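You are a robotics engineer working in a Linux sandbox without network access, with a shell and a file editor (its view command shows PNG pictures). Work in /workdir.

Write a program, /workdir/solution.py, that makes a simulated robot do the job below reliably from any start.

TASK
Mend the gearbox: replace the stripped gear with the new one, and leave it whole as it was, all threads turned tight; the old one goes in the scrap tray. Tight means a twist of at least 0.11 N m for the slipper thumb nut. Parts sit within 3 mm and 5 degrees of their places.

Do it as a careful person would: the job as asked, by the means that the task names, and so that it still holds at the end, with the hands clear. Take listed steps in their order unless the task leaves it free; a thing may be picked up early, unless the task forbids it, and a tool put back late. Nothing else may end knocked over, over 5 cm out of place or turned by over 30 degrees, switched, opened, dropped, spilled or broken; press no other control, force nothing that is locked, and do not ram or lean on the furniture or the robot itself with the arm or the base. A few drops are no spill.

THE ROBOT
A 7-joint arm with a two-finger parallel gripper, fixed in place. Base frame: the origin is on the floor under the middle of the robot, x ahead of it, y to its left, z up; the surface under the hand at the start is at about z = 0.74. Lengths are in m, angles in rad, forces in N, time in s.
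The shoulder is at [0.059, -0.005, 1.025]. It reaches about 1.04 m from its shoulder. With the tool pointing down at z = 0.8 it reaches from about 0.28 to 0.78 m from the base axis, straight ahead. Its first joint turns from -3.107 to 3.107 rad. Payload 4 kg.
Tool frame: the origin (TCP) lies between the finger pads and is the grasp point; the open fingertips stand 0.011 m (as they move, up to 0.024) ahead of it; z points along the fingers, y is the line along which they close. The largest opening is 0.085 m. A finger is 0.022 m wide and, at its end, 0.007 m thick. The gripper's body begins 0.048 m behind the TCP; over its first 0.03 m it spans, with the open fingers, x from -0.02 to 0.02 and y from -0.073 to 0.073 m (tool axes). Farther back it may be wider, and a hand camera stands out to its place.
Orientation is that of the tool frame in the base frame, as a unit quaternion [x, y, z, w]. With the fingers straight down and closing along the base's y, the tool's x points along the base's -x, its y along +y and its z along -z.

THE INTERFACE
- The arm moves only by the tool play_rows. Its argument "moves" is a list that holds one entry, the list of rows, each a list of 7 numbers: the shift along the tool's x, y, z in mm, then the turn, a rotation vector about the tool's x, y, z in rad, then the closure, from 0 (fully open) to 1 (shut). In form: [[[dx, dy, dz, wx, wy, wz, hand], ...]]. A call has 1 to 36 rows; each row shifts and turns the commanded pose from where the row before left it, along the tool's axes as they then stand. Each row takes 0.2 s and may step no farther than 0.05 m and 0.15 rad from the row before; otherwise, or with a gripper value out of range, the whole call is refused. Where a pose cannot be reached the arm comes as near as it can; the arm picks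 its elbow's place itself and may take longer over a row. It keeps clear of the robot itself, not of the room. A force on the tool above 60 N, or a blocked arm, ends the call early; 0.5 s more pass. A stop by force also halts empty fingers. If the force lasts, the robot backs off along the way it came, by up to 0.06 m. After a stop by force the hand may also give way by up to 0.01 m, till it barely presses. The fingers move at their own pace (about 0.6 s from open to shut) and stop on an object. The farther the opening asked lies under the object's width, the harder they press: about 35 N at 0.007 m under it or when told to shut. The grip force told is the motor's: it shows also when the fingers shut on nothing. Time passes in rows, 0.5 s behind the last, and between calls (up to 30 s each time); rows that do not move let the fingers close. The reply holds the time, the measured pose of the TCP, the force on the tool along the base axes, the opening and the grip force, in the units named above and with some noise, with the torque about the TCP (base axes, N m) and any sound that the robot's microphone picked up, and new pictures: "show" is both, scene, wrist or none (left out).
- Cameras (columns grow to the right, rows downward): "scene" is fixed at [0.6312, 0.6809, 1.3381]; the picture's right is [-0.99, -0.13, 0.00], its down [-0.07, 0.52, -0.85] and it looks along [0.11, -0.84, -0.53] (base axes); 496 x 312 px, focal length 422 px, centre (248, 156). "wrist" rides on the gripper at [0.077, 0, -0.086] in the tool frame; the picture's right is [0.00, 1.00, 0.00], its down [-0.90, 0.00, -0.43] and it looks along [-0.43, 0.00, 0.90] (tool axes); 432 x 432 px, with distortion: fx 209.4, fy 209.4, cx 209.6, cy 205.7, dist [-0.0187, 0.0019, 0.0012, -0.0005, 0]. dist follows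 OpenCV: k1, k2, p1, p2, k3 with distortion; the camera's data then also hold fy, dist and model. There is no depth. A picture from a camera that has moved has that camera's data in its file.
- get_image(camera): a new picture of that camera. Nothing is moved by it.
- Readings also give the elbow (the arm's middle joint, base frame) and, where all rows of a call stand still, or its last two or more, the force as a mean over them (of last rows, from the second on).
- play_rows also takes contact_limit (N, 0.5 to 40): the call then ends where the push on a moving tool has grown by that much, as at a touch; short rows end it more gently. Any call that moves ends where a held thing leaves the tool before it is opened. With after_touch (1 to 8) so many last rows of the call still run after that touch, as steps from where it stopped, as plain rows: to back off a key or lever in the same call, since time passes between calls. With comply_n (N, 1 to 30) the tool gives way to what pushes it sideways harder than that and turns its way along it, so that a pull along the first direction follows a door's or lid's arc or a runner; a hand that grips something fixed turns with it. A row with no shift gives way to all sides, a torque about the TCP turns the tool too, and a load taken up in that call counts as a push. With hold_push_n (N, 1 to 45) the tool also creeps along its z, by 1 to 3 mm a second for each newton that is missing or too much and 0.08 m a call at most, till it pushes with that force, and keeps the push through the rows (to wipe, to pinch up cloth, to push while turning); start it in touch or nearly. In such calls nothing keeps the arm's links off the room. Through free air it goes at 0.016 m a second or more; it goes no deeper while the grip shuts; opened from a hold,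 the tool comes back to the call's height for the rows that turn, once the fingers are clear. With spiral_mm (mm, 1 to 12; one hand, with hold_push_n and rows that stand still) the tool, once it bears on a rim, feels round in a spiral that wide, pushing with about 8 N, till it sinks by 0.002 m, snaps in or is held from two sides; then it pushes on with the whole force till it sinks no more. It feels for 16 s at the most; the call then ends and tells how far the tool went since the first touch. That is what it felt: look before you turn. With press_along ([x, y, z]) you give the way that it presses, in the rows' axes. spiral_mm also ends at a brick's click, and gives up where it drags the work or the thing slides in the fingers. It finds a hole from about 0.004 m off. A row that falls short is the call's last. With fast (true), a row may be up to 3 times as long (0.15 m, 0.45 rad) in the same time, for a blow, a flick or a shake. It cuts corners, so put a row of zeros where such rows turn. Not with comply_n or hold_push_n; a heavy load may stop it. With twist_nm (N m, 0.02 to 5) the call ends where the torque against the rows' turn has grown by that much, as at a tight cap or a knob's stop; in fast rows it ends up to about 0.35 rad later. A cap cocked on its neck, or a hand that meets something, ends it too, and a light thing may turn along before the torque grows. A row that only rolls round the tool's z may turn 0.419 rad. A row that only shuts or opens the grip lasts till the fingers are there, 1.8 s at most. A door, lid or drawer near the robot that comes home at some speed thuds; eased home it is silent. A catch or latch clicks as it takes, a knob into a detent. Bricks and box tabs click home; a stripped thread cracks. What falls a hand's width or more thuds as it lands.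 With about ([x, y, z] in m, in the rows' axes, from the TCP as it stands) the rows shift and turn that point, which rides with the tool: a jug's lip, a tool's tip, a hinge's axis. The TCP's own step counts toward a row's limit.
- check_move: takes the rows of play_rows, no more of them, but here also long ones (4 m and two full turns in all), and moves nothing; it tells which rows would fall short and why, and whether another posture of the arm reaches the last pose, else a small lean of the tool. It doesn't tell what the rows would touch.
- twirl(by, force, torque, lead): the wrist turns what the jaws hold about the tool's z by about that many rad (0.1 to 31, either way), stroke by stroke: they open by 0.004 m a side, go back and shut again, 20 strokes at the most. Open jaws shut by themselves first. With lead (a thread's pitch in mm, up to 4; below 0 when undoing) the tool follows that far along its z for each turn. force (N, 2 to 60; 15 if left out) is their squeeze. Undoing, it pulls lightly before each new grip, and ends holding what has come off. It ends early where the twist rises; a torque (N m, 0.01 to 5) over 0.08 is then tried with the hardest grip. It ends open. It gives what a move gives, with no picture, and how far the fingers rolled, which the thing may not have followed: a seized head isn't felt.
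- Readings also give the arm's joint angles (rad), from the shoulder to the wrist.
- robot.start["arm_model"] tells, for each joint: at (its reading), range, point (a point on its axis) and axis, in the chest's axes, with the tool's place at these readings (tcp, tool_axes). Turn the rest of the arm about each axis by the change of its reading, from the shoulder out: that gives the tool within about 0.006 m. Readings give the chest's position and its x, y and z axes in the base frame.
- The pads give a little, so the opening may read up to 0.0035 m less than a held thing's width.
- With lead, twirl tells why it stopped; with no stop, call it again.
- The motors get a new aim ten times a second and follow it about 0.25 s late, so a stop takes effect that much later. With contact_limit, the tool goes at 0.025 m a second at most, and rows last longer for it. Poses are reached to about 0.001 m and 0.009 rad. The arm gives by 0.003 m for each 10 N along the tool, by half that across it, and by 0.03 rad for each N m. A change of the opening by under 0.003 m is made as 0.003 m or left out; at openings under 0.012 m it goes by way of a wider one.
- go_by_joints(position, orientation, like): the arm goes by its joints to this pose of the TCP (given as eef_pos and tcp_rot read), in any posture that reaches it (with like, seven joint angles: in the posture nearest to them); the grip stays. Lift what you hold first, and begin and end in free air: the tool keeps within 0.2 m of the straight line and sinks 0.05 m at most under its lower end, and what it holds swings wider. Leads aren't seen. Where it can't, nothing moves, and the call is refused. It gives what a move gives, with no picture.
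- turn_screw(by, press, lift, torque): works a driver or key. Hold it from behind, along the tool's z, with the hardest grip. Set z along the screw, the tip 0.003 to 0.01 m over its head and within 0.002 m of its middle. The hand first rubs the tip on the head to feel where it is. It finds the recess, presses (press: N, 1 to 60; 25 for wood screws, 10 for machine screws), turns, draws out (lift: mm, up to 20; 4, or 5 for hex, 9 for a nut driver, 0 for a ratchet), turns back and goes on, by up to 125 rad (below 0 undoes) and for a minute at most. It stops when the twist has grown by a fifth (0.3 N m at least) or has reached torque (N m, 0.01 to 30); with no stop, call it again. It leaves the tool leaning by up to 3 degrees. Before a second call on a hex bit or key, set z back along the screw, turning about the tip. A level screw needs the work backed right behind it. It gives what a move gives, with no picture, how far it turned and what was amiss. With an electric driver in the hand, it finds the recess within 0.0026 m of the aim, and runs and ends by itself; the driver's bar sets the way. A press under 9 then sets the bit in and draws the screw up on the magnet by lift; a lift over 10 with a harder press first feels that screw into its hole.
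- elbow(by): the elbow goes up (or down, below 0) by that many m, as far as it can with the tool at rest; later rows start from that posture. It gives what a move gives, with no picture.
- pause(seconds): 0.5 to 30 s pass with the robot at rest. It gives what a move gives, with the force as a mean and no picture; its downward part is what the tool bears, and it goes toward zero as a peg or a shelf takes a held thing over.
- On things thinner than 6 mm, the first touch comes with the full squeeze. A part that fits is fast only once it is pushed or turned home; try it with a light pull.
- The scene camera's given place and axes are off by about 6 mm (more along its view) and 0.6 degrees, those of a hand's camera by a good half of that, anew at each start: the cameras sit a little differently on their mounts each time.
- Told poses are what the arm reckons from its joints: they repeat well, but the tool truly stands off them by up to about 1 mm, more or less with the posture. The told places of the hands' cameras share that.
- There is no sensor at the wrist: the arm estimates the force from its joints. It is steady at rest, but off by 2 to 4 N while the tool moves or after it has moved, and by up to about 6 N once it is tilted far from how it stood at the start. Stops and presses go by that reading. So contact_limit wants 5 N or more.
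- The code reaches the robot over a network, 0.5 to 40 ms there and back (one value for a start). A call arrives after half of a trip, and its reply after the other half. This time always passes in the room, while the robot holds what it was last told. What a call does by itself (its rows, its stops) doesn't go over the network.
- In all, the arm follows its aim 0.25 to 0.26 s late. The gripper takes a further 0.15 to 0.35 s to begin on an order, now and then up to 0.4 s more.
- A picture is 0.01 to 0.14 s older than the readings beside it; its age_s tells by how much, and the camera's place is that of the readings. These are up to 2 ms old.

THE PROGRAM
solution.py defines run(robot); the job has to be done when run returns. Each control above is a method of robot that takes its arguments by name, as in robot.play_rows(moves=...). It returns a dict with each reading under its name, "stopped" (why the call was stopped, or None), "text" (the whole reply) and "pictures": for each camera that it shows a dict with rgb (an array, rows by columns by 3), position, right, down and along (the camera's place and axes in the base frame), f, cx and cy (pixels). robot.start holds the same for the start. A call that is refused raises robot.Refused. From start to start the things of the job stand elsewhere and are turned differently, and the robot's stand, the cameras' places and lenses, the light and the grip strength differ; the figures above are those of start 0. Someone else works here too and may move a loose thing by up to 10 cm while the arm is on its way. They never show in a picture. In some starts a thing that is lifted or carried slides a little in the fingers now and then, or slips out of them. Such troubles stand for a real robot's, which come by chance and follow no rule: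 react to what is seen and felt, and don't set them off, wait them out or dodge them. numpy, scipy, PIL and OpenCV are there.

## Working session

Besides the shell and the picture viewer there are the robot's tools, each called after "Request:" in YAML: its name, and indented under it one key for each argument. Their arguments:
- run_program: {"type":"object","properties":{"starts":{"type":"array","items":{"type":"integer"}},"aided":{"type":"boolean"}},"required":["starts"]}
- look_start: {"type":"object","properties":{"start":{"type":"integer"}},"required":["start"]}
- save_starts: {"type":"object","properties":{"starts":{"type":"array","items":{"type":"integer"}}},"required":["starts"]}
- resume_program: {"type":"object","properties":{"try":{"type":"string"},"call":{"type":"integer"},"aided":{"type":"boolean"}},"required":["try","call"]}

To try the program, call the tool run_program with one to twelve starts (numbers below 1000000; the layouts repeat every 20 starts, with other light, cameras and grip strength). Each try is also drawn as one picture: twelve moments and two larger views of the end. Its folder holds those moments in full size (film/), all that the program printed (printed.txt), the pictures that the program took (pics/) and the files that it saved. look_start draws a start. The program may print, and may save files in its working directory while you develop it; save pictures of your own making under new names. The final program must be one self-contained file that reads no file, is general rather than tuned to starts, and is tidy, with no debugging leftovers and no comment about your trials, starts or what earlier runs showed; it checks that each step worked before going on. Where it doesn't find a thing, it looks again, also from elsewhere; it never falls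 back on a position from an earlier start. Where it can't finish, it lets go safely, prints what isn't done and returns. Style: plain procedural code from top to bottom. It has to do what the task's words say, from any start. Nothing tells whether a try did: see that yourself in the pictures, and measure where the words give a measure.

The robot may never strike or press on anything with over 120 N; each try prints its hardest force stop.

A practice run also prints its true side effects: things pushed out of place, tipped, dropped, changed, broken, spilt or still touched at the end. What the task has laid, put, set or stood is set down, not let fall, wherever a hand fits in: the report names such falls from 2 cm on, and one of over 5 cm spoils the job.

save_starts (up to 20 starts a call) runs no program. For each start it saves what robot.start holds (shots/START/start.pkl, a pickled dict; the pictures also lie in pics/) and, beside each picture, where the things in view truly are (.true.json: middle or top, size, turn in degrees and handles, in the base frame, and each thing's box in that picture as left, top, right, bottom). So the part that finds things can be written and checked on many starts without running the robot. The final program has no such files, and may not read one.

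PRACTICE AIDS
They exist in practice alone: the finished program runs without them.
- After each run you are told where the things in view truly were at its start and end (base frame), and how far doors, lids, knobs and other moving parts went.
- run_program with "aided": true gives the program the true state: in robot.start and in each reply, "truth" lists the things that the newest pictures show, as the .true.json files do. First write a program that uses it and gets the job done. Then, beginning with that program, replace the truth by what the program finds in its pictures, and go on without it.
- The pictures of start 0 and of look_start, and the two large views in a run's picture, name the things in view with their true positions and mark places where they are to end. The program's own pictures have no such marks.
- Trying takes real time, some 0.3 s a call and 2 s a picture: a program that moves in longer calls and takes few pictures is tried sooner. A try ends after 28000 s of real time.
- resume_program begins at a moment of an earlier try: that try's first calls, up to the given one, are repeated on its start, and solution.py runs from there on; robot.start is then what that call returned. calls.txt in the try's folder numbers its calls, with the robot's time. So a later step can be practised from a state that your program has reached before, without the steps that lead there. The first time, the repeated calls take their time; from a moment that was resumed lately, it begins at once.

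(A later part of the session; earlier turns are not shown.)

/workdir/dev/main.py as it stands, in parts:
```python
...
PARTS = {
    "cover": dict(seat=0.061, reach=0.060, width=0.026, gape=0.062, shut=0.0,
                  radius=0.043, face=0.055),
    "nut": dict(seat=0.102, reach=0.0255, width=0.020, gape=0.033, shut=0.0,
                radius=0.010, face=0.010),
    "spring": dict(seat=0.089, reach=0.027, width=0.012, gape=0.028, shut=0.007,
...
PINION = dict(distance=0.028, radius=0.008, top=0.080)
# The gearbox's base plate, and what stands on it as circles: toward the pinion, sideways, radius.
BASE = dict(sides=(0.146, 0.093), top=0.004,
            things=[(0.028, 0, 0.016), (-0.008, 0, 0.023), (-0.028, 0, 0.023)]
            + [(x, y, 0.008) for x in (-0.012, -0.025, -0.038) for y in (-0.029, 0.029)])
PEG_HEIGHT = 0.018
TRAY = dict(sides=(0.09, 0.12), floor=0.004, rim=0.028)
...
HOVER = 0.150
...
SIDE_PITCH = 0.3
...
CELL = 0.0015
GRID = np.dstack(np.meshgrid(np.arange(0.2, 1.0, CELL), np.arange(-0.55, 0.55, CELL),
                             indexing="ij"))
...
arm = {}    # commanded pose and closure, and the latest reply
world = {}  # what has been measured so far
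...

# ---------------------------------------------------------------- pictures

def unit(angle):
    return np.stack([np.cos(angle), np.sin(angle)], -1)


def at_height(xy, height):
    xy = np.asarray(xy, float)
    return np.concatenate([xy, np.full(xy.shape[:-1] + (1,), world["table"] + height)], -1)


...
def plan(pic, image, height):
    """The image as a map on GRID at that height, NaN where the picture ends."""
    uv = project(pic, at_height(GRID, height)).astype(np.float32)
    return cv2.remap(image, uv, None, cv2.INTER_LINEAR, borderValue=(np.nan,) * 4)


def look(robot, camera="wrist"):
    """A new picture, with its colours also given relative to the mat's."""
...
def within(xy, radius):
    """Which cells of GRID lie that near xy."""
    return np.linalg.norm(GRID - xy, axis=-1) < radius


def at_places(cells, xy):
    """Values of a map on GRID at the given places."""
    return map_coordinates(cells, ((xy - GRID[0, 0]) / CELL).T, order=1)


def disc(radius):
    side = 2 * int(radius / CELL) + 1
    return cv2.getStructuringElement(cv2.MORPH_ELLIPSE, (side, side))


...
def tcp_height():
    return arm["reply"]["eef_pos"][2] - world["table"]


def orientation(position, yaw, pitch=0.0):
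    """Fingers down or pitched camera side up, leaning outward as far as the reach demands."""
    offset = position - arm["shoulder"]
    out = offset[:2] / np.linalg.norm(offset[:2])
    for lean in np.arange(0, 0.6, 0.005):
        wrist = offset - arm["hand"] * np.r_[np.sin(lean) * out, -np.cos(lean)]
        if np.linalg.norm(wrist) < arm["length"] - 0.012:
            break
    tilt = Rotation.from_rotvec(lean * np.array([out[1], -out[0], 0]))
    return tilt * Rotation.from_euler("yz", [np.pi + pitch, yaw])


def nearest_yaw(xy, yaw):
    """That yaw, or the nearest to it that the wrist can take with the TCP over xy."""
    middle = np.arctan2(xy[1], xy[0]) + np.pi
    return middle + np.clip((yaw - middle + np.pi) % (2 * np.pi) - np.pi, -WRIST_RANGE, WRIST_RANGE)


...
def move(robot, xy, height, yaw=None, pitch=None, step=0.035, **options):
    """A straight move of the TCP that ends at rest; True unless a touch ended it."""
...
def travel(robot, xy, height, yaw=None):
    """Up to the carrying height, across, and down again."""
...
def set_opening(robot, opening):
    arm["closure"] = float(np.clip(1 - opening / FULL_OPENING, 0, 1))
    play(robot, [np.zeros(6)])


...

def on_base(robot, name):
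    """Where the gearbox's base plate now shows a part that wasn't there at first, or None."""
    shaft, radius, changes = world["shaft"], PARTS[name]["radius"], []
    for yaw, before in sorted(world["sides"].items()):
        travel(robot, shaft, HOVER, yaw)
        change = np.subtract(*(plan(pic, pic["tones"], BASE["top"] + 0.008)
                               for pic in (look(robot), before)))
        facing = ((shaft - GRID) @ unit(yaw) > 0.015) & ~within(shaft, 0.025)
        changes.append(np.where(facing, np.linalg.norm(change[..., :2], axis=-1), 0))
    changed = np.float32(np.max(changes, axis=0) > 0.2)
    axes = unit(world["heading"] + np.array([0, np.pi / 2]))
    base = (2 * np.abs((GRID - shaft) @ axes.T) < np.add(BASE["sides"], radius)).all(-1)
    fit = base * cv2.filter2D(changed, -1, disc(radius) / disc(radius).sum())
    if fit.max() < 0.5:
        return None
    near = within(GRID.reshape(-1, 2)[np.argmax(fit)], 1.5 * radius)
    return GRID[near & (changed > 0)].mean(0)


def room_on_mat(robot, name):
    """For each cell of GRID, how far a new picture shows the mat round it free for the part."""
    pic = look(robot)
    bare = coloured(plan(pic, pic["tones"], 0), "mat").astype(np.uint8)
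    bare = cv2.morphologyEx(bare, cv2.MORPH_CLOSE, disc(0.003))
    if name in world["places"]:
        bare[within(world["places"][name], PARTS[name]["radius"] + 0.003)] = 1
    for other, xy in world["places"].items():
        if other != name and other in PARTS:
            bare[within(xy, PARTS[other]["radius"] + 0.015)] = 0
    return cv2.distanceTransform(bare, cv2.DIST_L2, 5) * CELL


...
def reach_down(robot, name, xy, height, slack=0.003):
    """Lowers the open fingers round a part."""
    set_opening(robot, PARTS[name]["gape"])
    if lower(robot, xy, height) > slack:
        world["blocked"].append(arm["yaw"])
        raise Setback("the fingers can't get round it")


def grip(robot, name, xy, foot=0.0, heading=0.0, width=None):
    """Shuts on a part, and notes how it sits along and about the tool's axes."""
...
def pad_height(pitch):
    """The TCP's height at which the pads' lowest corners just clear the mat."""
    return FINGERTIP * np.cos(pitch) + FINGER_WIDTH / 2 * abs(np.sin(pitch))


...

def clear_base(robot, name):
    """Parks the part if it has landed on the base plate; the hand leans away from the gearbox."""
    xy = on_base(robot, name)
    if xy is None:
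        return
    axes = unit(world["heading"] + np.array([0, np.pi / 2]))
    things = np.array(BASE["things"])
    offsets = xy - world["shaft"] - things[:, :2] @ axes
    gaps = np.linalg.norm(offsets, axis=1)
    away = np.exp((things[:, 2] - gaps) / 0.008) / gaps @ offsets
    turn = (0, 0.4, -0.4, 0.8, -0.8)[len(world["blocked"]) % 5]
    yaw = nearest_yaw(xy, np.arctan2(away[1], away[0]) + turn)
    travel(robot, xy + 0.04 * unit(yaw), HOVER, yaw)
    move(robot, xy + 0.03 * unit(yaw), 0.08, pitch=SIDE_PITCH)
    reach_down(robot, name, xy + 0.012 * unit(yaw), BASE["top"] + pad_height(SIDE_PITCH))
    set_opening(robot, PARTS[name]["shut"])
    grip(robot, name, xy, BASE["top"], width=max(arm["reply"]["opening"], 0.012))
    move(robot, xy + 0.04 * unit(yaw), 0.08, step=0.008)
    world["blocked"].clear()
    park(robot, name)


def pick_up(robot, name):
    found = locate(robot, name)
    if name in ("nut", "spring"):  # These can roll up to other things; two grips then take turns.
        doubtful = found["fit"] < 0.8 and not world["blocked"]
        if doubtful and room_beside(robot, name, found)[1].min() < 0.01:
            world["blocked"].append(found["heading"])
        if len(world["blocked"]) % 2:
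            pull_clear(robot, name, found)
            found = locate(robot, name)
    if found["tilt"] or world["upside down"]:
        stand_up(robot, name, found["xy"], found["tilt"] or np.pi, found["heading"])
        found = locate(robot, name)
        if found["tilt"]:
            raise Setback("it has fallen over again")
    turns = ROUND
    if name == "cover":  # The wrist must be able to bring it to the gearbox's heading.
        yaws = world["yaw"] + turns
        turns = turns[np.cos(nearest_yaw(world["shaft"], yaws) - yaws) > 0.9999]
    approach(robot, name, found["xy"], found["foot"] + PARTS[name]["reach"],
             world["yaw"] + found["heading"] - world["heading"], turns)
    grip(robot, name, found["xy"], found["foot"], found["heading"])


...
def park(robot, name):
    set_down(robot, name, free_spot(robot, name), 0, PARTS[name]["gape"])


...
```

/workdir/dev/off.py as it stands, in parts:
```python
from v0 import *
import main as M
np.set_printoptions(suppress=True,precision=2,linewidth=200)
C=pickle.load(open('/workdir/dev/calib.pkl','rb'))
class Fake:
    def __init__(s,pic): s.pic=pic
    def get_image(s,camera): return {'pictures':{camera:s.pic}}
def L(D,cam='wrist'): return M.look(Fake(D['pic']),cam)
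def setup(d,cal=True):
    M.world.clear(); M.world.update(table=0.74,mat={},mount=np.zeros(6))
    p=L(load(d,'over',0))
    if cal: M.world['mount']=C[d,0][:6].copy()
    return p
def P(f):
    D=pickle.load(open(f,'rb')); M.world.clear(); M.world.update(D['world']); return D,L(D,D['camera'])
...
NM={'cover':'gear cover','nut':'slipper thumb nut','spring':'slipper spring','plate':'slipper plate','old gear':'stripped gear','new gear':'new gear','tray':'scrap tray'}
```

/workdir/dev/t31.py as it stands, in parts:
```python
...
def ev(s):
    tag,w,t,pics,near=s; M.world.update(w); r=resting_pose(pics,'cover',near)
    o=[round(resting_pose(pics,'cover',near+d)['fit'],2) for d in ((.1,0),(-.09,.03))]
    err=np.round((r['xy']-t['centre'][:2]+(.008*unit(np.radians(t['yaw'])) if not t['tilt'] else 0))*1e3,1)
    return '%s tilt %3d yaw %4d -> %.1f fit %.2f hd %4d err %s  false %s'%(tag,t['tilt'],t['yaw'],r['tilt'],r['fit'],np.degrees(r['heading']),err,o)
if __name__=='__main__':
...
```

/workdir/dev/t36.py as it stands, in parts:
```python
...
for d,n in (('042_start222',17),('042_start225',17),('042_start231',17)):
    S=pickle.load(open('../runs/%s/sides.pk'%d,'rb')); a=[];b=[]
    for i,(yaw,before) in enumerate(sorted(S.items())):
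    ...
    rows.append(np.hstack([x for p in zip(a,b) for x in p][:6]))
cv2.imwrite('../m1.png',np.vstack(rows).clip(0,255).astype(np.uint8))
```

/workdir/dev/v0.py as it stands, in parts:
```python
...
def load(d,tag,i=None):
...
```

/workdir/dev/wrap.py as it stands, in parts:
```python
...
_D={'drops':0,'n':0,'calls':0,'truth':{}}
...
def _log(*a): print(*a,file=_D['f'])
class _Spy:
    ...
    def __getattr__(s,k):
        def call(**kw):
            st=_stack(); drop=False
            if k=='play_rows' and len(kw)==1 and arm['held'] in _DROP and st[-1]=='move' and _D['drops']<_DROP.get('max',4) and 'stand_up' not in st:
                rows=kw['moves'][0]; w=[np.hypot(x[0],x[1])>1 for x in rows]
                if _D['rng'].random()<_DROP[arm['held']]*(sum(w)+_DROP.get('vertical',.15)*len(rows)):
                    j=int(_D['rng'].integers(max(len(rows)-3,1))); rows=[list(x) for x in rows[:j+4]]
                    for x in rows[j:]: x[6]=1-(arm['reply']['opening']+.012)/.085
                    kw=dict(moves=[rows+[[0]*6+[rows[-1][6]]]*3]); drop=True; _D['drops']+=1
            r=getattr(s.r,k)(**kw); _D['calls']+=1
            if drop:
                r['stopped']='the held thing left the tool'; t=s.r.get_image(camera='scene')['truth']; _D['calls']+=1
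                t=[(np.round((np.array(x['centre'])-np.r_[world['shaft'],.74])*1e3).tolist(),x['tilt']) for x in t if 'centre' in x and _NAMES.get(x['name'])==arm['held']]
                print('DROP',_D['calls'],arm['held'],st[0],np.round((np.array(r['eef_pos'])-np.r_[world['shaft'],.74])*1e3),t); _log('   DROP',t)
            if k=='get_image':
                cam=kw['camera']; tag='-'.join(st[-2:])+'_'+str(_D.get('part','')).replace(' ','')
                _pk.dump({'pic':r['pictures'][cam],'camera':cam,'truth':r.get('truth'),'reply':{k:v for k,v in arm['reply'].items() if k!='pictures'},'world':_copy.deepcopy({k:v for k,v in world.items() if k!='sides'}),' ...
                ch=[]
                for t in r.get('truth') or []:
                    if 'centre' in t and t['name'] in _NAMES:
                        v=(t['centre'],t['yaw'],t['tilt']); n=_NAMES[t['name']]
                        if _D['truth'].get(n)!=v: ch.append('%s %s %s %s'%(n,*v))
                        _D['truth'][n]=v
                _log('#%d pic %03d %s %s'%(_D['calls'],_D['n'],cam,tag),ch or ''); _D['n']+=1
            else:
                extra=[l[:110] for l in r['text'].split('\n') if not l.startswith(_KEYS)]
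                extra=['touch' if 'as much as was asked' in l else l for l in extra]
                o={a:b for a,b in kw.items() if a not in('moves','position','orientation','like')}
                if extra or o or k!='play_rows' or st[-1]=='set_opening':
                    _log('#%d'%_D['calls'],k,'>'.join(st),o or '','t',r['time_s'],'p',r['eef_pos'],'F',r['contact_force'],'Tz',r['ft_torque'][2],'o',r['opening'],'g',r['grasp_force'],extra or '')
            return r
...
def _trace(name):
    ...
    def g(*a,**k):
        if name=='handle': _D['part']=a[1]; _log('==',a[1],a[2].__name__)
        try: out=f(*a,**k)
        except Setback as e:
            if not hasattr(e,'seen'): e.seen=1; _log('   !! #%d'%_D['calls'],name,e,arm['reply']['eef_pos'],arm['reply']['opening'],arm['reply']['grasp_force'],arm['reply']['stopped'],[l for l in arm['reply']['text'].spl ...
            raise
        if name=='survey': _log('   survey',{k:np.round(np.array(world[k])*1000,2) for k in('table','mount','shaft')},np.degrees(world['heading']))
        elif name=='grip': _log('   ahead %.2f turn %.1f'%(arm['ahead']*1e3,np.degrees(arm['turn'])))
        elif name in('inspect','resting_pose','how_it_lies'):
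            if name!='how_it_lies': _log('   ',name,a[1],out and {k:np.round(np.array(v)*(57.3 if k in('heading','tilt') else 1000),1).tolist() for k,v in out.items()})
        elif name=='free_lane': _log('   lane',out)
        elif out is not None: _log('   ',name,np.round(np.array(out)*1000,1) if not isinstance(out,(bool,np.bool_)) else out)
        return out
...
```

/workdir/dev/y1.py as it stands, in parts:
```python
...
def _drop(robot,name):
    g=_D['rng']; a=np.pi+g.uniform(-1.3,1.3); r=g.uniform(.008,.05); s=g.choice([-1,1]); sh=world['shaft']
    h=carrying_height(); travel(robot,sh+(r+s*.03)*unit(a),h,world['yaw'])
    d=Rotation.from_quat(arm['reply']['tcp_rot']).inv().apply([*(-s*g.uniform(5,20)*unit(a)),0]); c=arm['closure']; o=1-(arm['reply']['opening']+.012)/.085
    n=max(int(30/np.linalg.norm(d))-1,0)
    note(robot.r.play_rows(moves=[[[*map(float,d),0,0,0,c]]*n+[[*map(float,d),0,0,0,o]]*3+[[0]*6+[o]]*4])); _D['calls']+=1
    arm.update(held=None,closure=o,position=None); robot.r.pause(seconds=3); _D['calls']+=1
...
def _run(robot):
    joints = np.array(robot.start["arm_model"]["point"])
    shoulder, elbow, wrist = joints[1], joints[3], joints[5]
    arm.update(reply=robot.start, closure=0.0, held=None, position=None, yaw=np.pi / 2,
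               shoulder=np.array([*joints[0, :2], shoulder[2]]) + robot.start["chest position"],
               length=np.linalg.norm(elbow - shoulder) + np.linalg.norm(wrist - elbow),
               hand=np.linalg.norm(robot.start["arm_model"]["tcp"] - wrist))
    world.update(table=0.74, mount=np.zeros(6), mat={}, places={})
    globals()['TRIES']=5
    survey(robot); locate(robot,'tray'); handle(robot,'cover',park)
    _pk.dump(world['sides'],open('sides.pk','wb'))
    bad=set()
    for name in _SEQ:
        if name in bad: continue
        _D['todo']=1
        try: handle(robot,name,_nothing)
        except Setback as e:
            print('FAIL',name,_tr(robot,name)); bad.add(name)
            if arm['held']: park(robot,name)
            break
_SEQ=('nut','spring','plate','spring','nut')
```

View /workdir/m1.png

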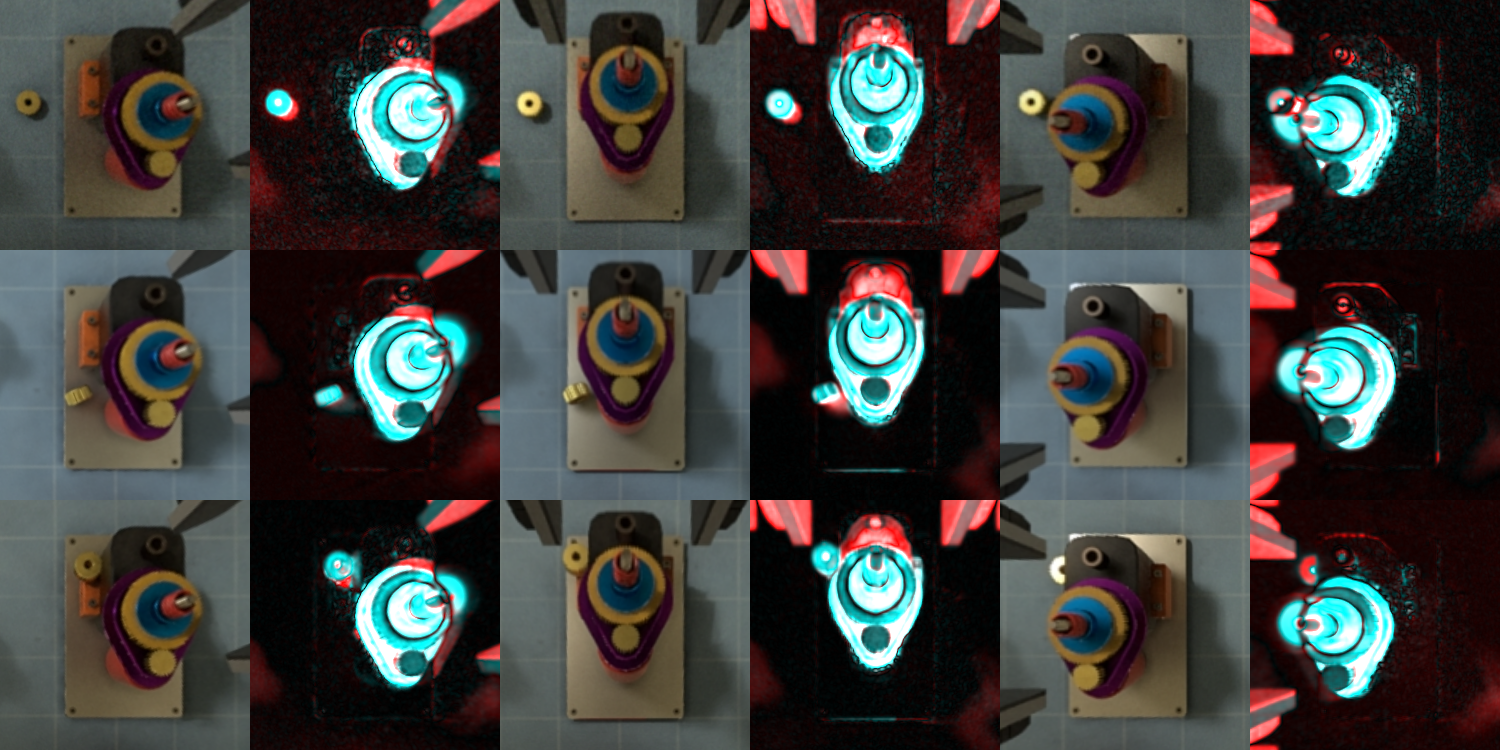

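```bash
cd /workdir/dev; python3 - <<'E'
s=open('main.py').read()
def rep(a,b):
    global s
    assert s.count(a)==1,(a,s.count(a))
    s=s.replace(a,b)
def between(a,b,new):
    global s
    i=s.index(a); j=s.index(b,i); s=s[:i]+new+s[j:]
between("# The gearbox's base plate","PEG_HEIGHT",'''BASE = dict(sides=(0.146, 0.093), top=0.006)
# What stands on that base plate, as cylinders: toward the pinion, sideways, radius, top.
BODY = [(0, 0, 0.027, 0.065), (0.028, 0, 0.017, 0.065), (-0.028, 0, 0.023, 0.056)] + [
    (x, y, 0.009, 0.028) for x in (-0.012, -0.025, -0.038) for y in (-0.029, 0.029)]
''')
between('''    out = offset[:2] / np.linalg.norm(offset[:2])''','''def nearest_yaw''','''    axis = np.array([offset[1], -offset[0], 0]) / np.linalg.norm(offset[:2])
    upright = Rotation.from_euler("yz", [np.pi + pitch, yaw])
    poses = Rotation.from_rotvec(np.arange(0, 0.6, 0.005)[:, None] * axis) * upright
    wrists = offset - poses.apply([0, 0, arm["hand"]])
    excess = np.linalg.norm(wrists, axis=1) - (arm["length"] - 0.012)
    return poses[int(np.argmin(np.maximum(excess, 0)))]


''')
between("def on_base(","def room_on_mat",'''def gearbox_body():
    """The cylinders of BODY as place, radius and top."""
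    axes = unit(world["heading"] + np.array([0, np.pi / 2]))
    return [(world["shaft"] + (x, y) @ axes, radius, top) for x, y, radius, top in BODY]


def on_base(robot, name):
    """The place and height of a part on the gearbox's base that wasn't there at first, or None."""
    shaft, radius, body = world["shaft"], PARTS[name]["radius"], gearbox_body()
    floor = np.full(GRID.shape[:2] + (1,), BASE["top"])
    for place, size, top in body[:1:-1]:
        floor[within(place, size)] = top
    changes = []
    for yaw, before in sorted(world["sides"].items()):
        travel(robot, shaft, HOVER, yaw)
        pic = look(robot)
        change = np.subtract(*(plan(p, p["tones"], floor + 0.006) for p in (pic, before)))
        visible = (shaft - GRID) @ unit(yaw) > -0.01
        rays = at_height(GRID, floor + 0.006) - pic["position"]
        for place, size, top in body[:2]:
            seen = rays[..., :2] * (world["table"] + top - pic["position"][2]) / rays[..., 2:]
            visible &= np.linalg.norm(pic["position"][:2] + seen - place, axis=-1) > size + 0.007
        changes.append(np.where(visible, np.linalg.norm(change[..., :2], axis=-1) > 0.2, np.nan))
    changed = np.nansum(changes, axis=0) / np.maximum(np.isfinite(changes).sum(0), 1)
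    axes = unit(world["heading"] + np.array([0, np.pi / 2]))
    base = (2 * np.abs((GRID - shaft) @ axes.T) < np.add(BASE["sides"], radius)).all(-1)
    fit = base * cv2.filter2D(changed, -1, disc(radius) / disc(radius).sum())
    world["dbg"] = changed, fit
    if fit.max() < 0.4:
        return None
    near = within(GRID.reshape(-1, 2)[np.argmax(fit)], 1.5 * radius)
    xy = np.average(GRID[near], axis=0, weights=changed[near])
    return xy, at_places(floor[..., 0], xy[None])[0]


''')
open('main.py','w').write(s)
E
cat > t37.py <<'E'
from off import *
import cv2,sys,os,re
M.travel=lambda *a,**k:None
ims=[]
for d in sorted(glob.glob('../runs/%s*'%sys.argv[1])):
    d=os.path.basename(d); S=pickle.load(open('../runs/%s/sides.pk'%d,'rb'))
    fs=sorted(glob.glob('../runs/%s/*on_base*.pkl'%d)); last=None
    for i in range(0,len(fs)-3,4):
        Ds=[pickle.load(open(f,'rb')) for f in fs[i:i+4]]; name=fs[i].split('_')[-1][:-4]
        tr=[t for D in Ds for t in D['truth'] if t['name']==NM[name] and 'centre' in t]
        M.world.clear(); M.world.update(Ds[0]['world'],sides=S); sh=M.world['shaft']
        tr=tr and (np.round((np.array(tr[0]['centre'])-np.r_[sh,.74])*1e3).astype(int).tolist(),tr[0]['tilt'])
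        if (name,tr)==last: continue
        last=name,tr
        class R:
            k=iter(Ds)
            def get_image(s,camera): return {'pictures':{camera:next(s.k)['pic']}}
        out=M.on_base(R(),name); ch,fit=M.world['dbg']
        if out or fit.max()>.2 or (tr and abs(tr[0][0])<60 and abs(tr[0][1])<86):
            print(d[-3:],fs[i].split('/')[-1][:3],name,tr,'fit %.2f'%fit.max(),out and (np.round((out[0]-sh)*1e3,1),round(out[1]*1e3)))
        c=((sh-M.GRID[0,0])/M.CELL).astype(int); im=np.rot90(ch[c[0]-60:c[0]+60,c[1]-60:c[1]+60]); im=(im*255).astype(np.uint8).copy(); cv2.putText(im,d[-3:]+name[:2],(0,10),0,.4,200); ims.append(np.pad(im,1,constant_values=99))
while len(ims)%8: ims.append(ims[0]*0)
cv2.imwrite('../m1.png',np.vstack([np.hstack(ims[i:i+8]) for i in range(0,len(ims),8)]))
E
python3 t37.py 042; grep -A22 "DROP nut" ../runs/042_start225/log.txt | cut -c1-220 | tail -17
```

```text
220 018 nut ([-45, 84, 8], 159) fit 0.74 (array([-43.7,  82. ]), 6)
223 018 nut ([-63, -21, 5], 180) fit 0.53 (array([-57.3, -22.9]), 6)
223 023 nut ([-58, -24, 5], 180) fit 0.74 (array([-55.9, -25.3]), 6)
223 033 spring ([-32, -30, 12], 0) fit 0.99 (array([-31. , -29.2]), 6)
224 018 nut ([-63, -50, 5], 0) fit 0.53 (array([-57.3, -50.5]), 6)
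225 018 nut ([-38, -16, 16], 90) fit 0.87 (array([-37.5, -15.7]), 6)
225 024 nut ([-62, 81, 10], 90) fit 0.34 None
228 017 nut ([-37, -8, 11], 180) fit 1.00 (array([-38.1,  -6.6]), 6)
228 032 nut [] fit 1.00 (array([-33.5,  -5.9]), 6)
231 018 nut ([-35, 39, 33], 0) fit 0.89 (array([-32.8,  39.4]), 28)
231 023 nut ([-34, 40, 33], 0) fit 0.86 (array([-32.8,  39.8]), 28)
231 028 nut ([-35, 41, 33], 0) fit 0.86 (array([-32.9,  40.9]), 28)
231 033 nut ([-34, 41, 33], 0) fit 0.87 (array([-33. ,  39.8]), 28)
#95 pic 019 wrist clear_base-on_base_nut 
#97 pic 020 wrist clear_base-on_base_nut 
#99 pic 021 wrist clear_base-on_base_nut 
    on_base [605.1 -67. ]
#104 play_rows clear_base>reach_down>set_opening  t 360.0 p [0.5809, -0.0836, 0.8197] F [-0.3, 1.7, 1.1] Tz -0.27 o 0.0324 g 0.0 
#105 play_rows clear_base>reach_down>lower>move {'contact_limit': 8} t 363.7 p [0.5958, -0.0735, 0.7709] F [-0.1, 0.5, 5.0] Tz -0.09 o 0.0324 g 0.1 
    lower 1.1
#106 play_rows clear_base>set_opening  t 365.0 p [0.5969, -0.0746, 0.772] F [-1.0, 1.2, 3.5] Tz -0.21 o 0.01 g 28.6 
#107 play_rows clear_base>grip>set_opening  t 365.8 p [0.5969, -0.0745, 0.772] F [-1.1, 1.3, 3.6] Tz -0.2 o 0.01 g 28.9 
   ahead -10.99 turn -214.8
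#110 go_by_joints clear_base>park>free_spot>travel>regain_pose>go_by_joints  t 374.1 p [0.5733, -0.0896, 0.8896] F [0.2, 1.5, -0.2] Tz 0.1 o 0.01 g 28.6 
#114 pic 022 wrist free_spot-room_on_mat_nut ['nut [0.644, -0.047, 0.872] -146.0 90']
    free_spot [545.   75.5]
    roomiest_yaw 1568.4
#116 play_rows clear_base>park>set_down>travel>move  t 383.9 p [0.5673, 0.0474, 0.8906] F [0.4, 0.7, 1.8] Tz 0.03 o 0.0 g 22.9 ['heard: thud', 'stopped in row 21: the held thing left the tool; the commanded pose is now t
   !! #116 check_hold it isn't in the fingers [0.5673, 0.0474, 0.8906] 0.0 22.9 stopped in row 21: the held thing left the tool; the commanded pose is now the measured one ['heard: thud']
#118 go_by_joints on_gearbox>travel>regain_pose>go_by_joints  t 387.4 p [0.5674, 0.0476, 0.8907] F [3.0, 2.1, 0.9] Tz 0.12 o 0.0 g 23.3 
```

View /workdir/m1.png

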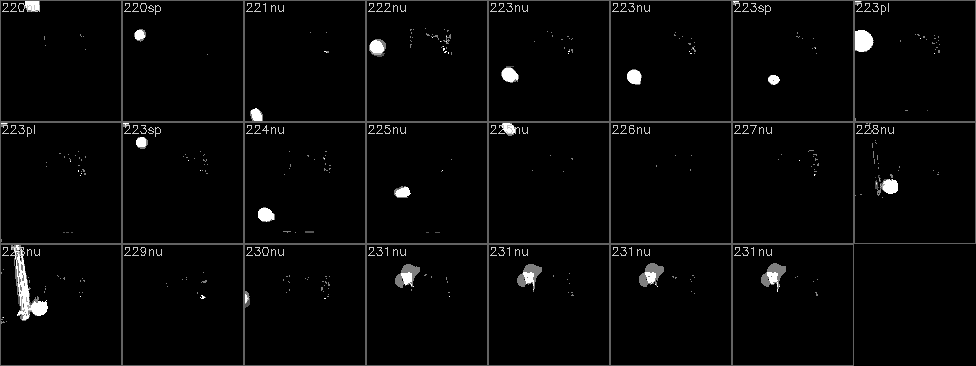

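```bash
cd /workdir/dev; python3 - <<'E'
s=open('main.py').read()
def rep(a,b):
    global s
    assert s.count(a)==1,(a,s.count(a))
    s=s.replace(a,b)
def between(a,b,new):
    global s
    i=s.index(a); j=s.index(b,i); s=s[:i]+new+s[j:]
between("def gearbox_body(","def room_on_mat",'''def gearbox_axes():
    return unit(world["heading"] + np.array([0, np.pi / 2]))


def gearbox_body():
    """The cylinders of BODY as place, radius and top."""
    return [(world["shaft"] + (x, y) @ gearbox_axes(), radius, top) for x, y, radius, top in BODY]


def changes_round_gearbox(robot, heights):
    """For each cell of GRID, how many of the views of it differ from those at the start."""
    changes = []
    for yaw, before in sorted(world["sides"].items()):
        travel(robot, world["shaft"], HOVER, yaw)
        pic = look(robot)
        change = np.subtract(*(plan(p, p["tones"], heights) for p in (pic, before)))
        eye, visible = pic["position"], (world["shaft"] - GRID) @ unit(yaw) > -0.01
        rays = at_height(GRID, heights) - eye
        for place, radius, top in gearbox_body()[:2]:  # These bore the cover then.
            passing = eye[:2] + rays[..., :2] * (world["table"] + top - eye[2]) / rays[..., 2:]
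            visible &= np.linalg.norm(passing - place, axis=-1) > radius + 0.007
        changes.append(np.where(visible, np.linalg.norm(change[..., :2], axis=-1) > 0.2, np.nan))
    return np.nansum(changes, axis=0) / np.maximum(np.isfinite(changes).sum(0), 1)


def on_base(robot, name):
    """The place and height of a part that has landed on the gearbox's base, or None."""
    radius, floor = PARTS[name]["radius"], np.full(GRID.shape[:2], BASE["top"])
    for place, size, top in gearbox_body()[:1:-1]:
        floor[within(place, size)] = top
    changed = changes_round_gearbox(robot, floor[..., None] + 0.006)
    base = (2 * np.abs((GRID - world["shaft"]) @ gearbox_axes().T) < BASE["sides"]).all(-1)
    fit = base * cv2.filter2D(changed, -1, disc(radius) / disc(radius).sum())
    world["dbg"] = changed, fit
    if fit.max() < 0.45:
        return None
    near = within(GRID.reshape(-1, 2)[np.argmax(fit)], 1.7 * radius)
    xy = np.average(GRID[near], axis=0, weights=changed[near])
    cell = tuple(np.int32((xy - GRID[0, 0]) / CELL + 0.5))
    return (xy, floor[cell]) if base[cell] else None


''')
between("def clear_base(","def pick_up",'''def clear_base(robot, name, turn):
    """Parks the part if it is on the gearbox's base, taking it with the hand leaning outward."""
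    found = on_base(robot, name)
    if not found:
        return
    xy, floor = found
    away = sum((xy - place) * np.exp((radius - np.linalg.norm(xy - place)) / 0.008)
               for place, radius, top in gearbox_body() if top > floor)
    yaw = nearest_yaw(xy, np.arctan2(away[1], away[0]) + turn)
    height, outside = floor + pad_height(SIDE_PITCH), xy + 0.035 * unit(yaw)
    travel(robot, outside, HOVER, yaw)
    move(robot, outside, HOVER, pitch=SIDE_PITCH)
    try:
        reach_down(robot, name, outside, height + 0.04)
        reach_down(robot, name, xy + 0.011 * unit(yaw), height)
        set_opening(robot, PARTS[name]["shut"])
        grip(robot, name, xy, floor, width=max(arm["reply"]["opening"], 0.012))
    finally:
        move(robot, outside, max(tcp_height(), height + 0.04), step=0.006)
    world["blocked"].clear()
    park(robot, name)


''')
rep('''                    clear_base(robot, name)
''','''                    clear_base(robot, name, 0.3 * (attempt // 2) * (-1) ** attempt)
''')
open('main.py','w').write(s)
w=open('wrap.py').read()
w=w.replace("if k!='sides'}","if k not in('sides','dbg')}").replace("        elif name=='free_lane'","        elif name=='on_base': _log('    on_base',out and (np.round((out[0]-world['shaft'])*1e3,1),out[1]))\n        elif name=='free_lane'")
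open('wrap.py','w').write(w)
y=open('y1.py').read()
y=y.replace("r=g.uniform(.008,.05)","r=g.uniform(.012,.042)").replace("""            if arm['held']: park(robot,name)
            break
""","""            if arm['held']: park(robot,name)
            break
        if _D['calls']>800: break
""")
open('y1.py','w').write(y)
E
python3 t37.py 042; grep -A60 "DROP plate" ../runs/042_start223/log.txt | cut -c1-200 | grep -v "on_base_\|play_rows" | head -30; cat main.py wrap.py y1.py > ../solution.py; python3 -m py_compile ../solution.py
```

```text
220 018 nut ([-45, 84, 8], 159) fit 0.45 None
223 018 nut ([-63, -21, 5], 180) fit 0.27 None
223 023 nut ([-58, -24, 5], 180) fit 0.42 None
223 033 spring ([-32, -30, 12], 0) fit 0.99 (array([-30.8, -29.2]), 6)
224 018 nut ([-63, -50, 5], 0) fit 0.27 None
225 018 nut ([-38, -16, 16], 90) fit 0.87 (array([-37.5, -15.7]), 6)
228 017 nut ([-37, -8, 11], 180) fit 1.00 (array([-38.4,  -6.5]), 6)
228 032 nut [] fit 1.00 (array([-34.1,  -5.7]), 6)
231 018 nut ([-35, 39, 33], 0) fit 0.89 (array([-33. ,  39.7]), 28)
231 023 nut ([-34, 40, 33], 0) fit 0.86 (array([-33. ,  40.1]), 28)
231 028 nut ([-35, 41, 33], 0) fit 0.86 (array([-33.2,  41.3]), 28)
231 033 nut ([-34, 41, 33], 0) fit 0.87 (array([-33.2,  40.1]), 28)
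   DROP plate ([-83, 29, 6], 180)
#256 go_by_joints on_gearbox>travel>regain_pose>go_by_joints  t 613.2 p [0.7409, -0.0531, 0.8919] F [0.4, -0.8, -1.6] Tz -0.03 o 0.0283 g 0.1 
#259 pic 042 wrist on_gearbox_plate ['plate [0.657, -0.021, 0.746] -61.0 180', 'old gear [0.74, -0.051, 0.815] -90.0 0']
    on_gearbox False
#269 pic 047 wrist locate-candidates_plate 
#270 pic 048 scene locate-candidates_plate 
#274 pic 049 wrist inspect-view_from_plate 
#278 pic 050 wrist how_it_lies-view_from_plate 
#282 pic 051 wrist how_it_lies-view_from_plate 
#286 pic 052 wrist how_it_lies-view_from_plate 
    resting_pose plate {'xy': [641.4, 47.7], 'foot': 0.0, 'tilt': 0.0, 'heading': 0.0, 'fit': 223.4}
    inspect plate None
#290 pic 053 wrist inspect-view_from_plate 
#294 pic 054 wrist inspect-view_from_plate 
    inspect plate None
#298 pic 055 wrist inspect-view_from_plate 
#302 pic 056 wrist inspect-view_from_plate 
    inspect plate None
#306 pic 057 wrist locate-candidates_plate 
#307 pic 058 scene locate-candidates_plate 
#311 pic 059 wrist inspect-view_from_plate 
#315 pic 060 wrist inspect-view_from_plate 
#319 pic 061 wrist how_it_lies-view_from_plate 
#323 pic 062 wrist how_it_lies-view_from_plate 
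#327 pic 063 wrist how_it_lies-view_from_plate 
    resting_pose plate {'xy': [641.4, 47.7], 'foot': 0.0, 'tilt': 0.0, 'heading': 0.0, 'fit': 227.5}
    inspect plate None
#331 pic 064 wrist inspect-view_from_plate 
    inspect plate None
#335 pic 065 wrist inspect-view_from_plate 
```

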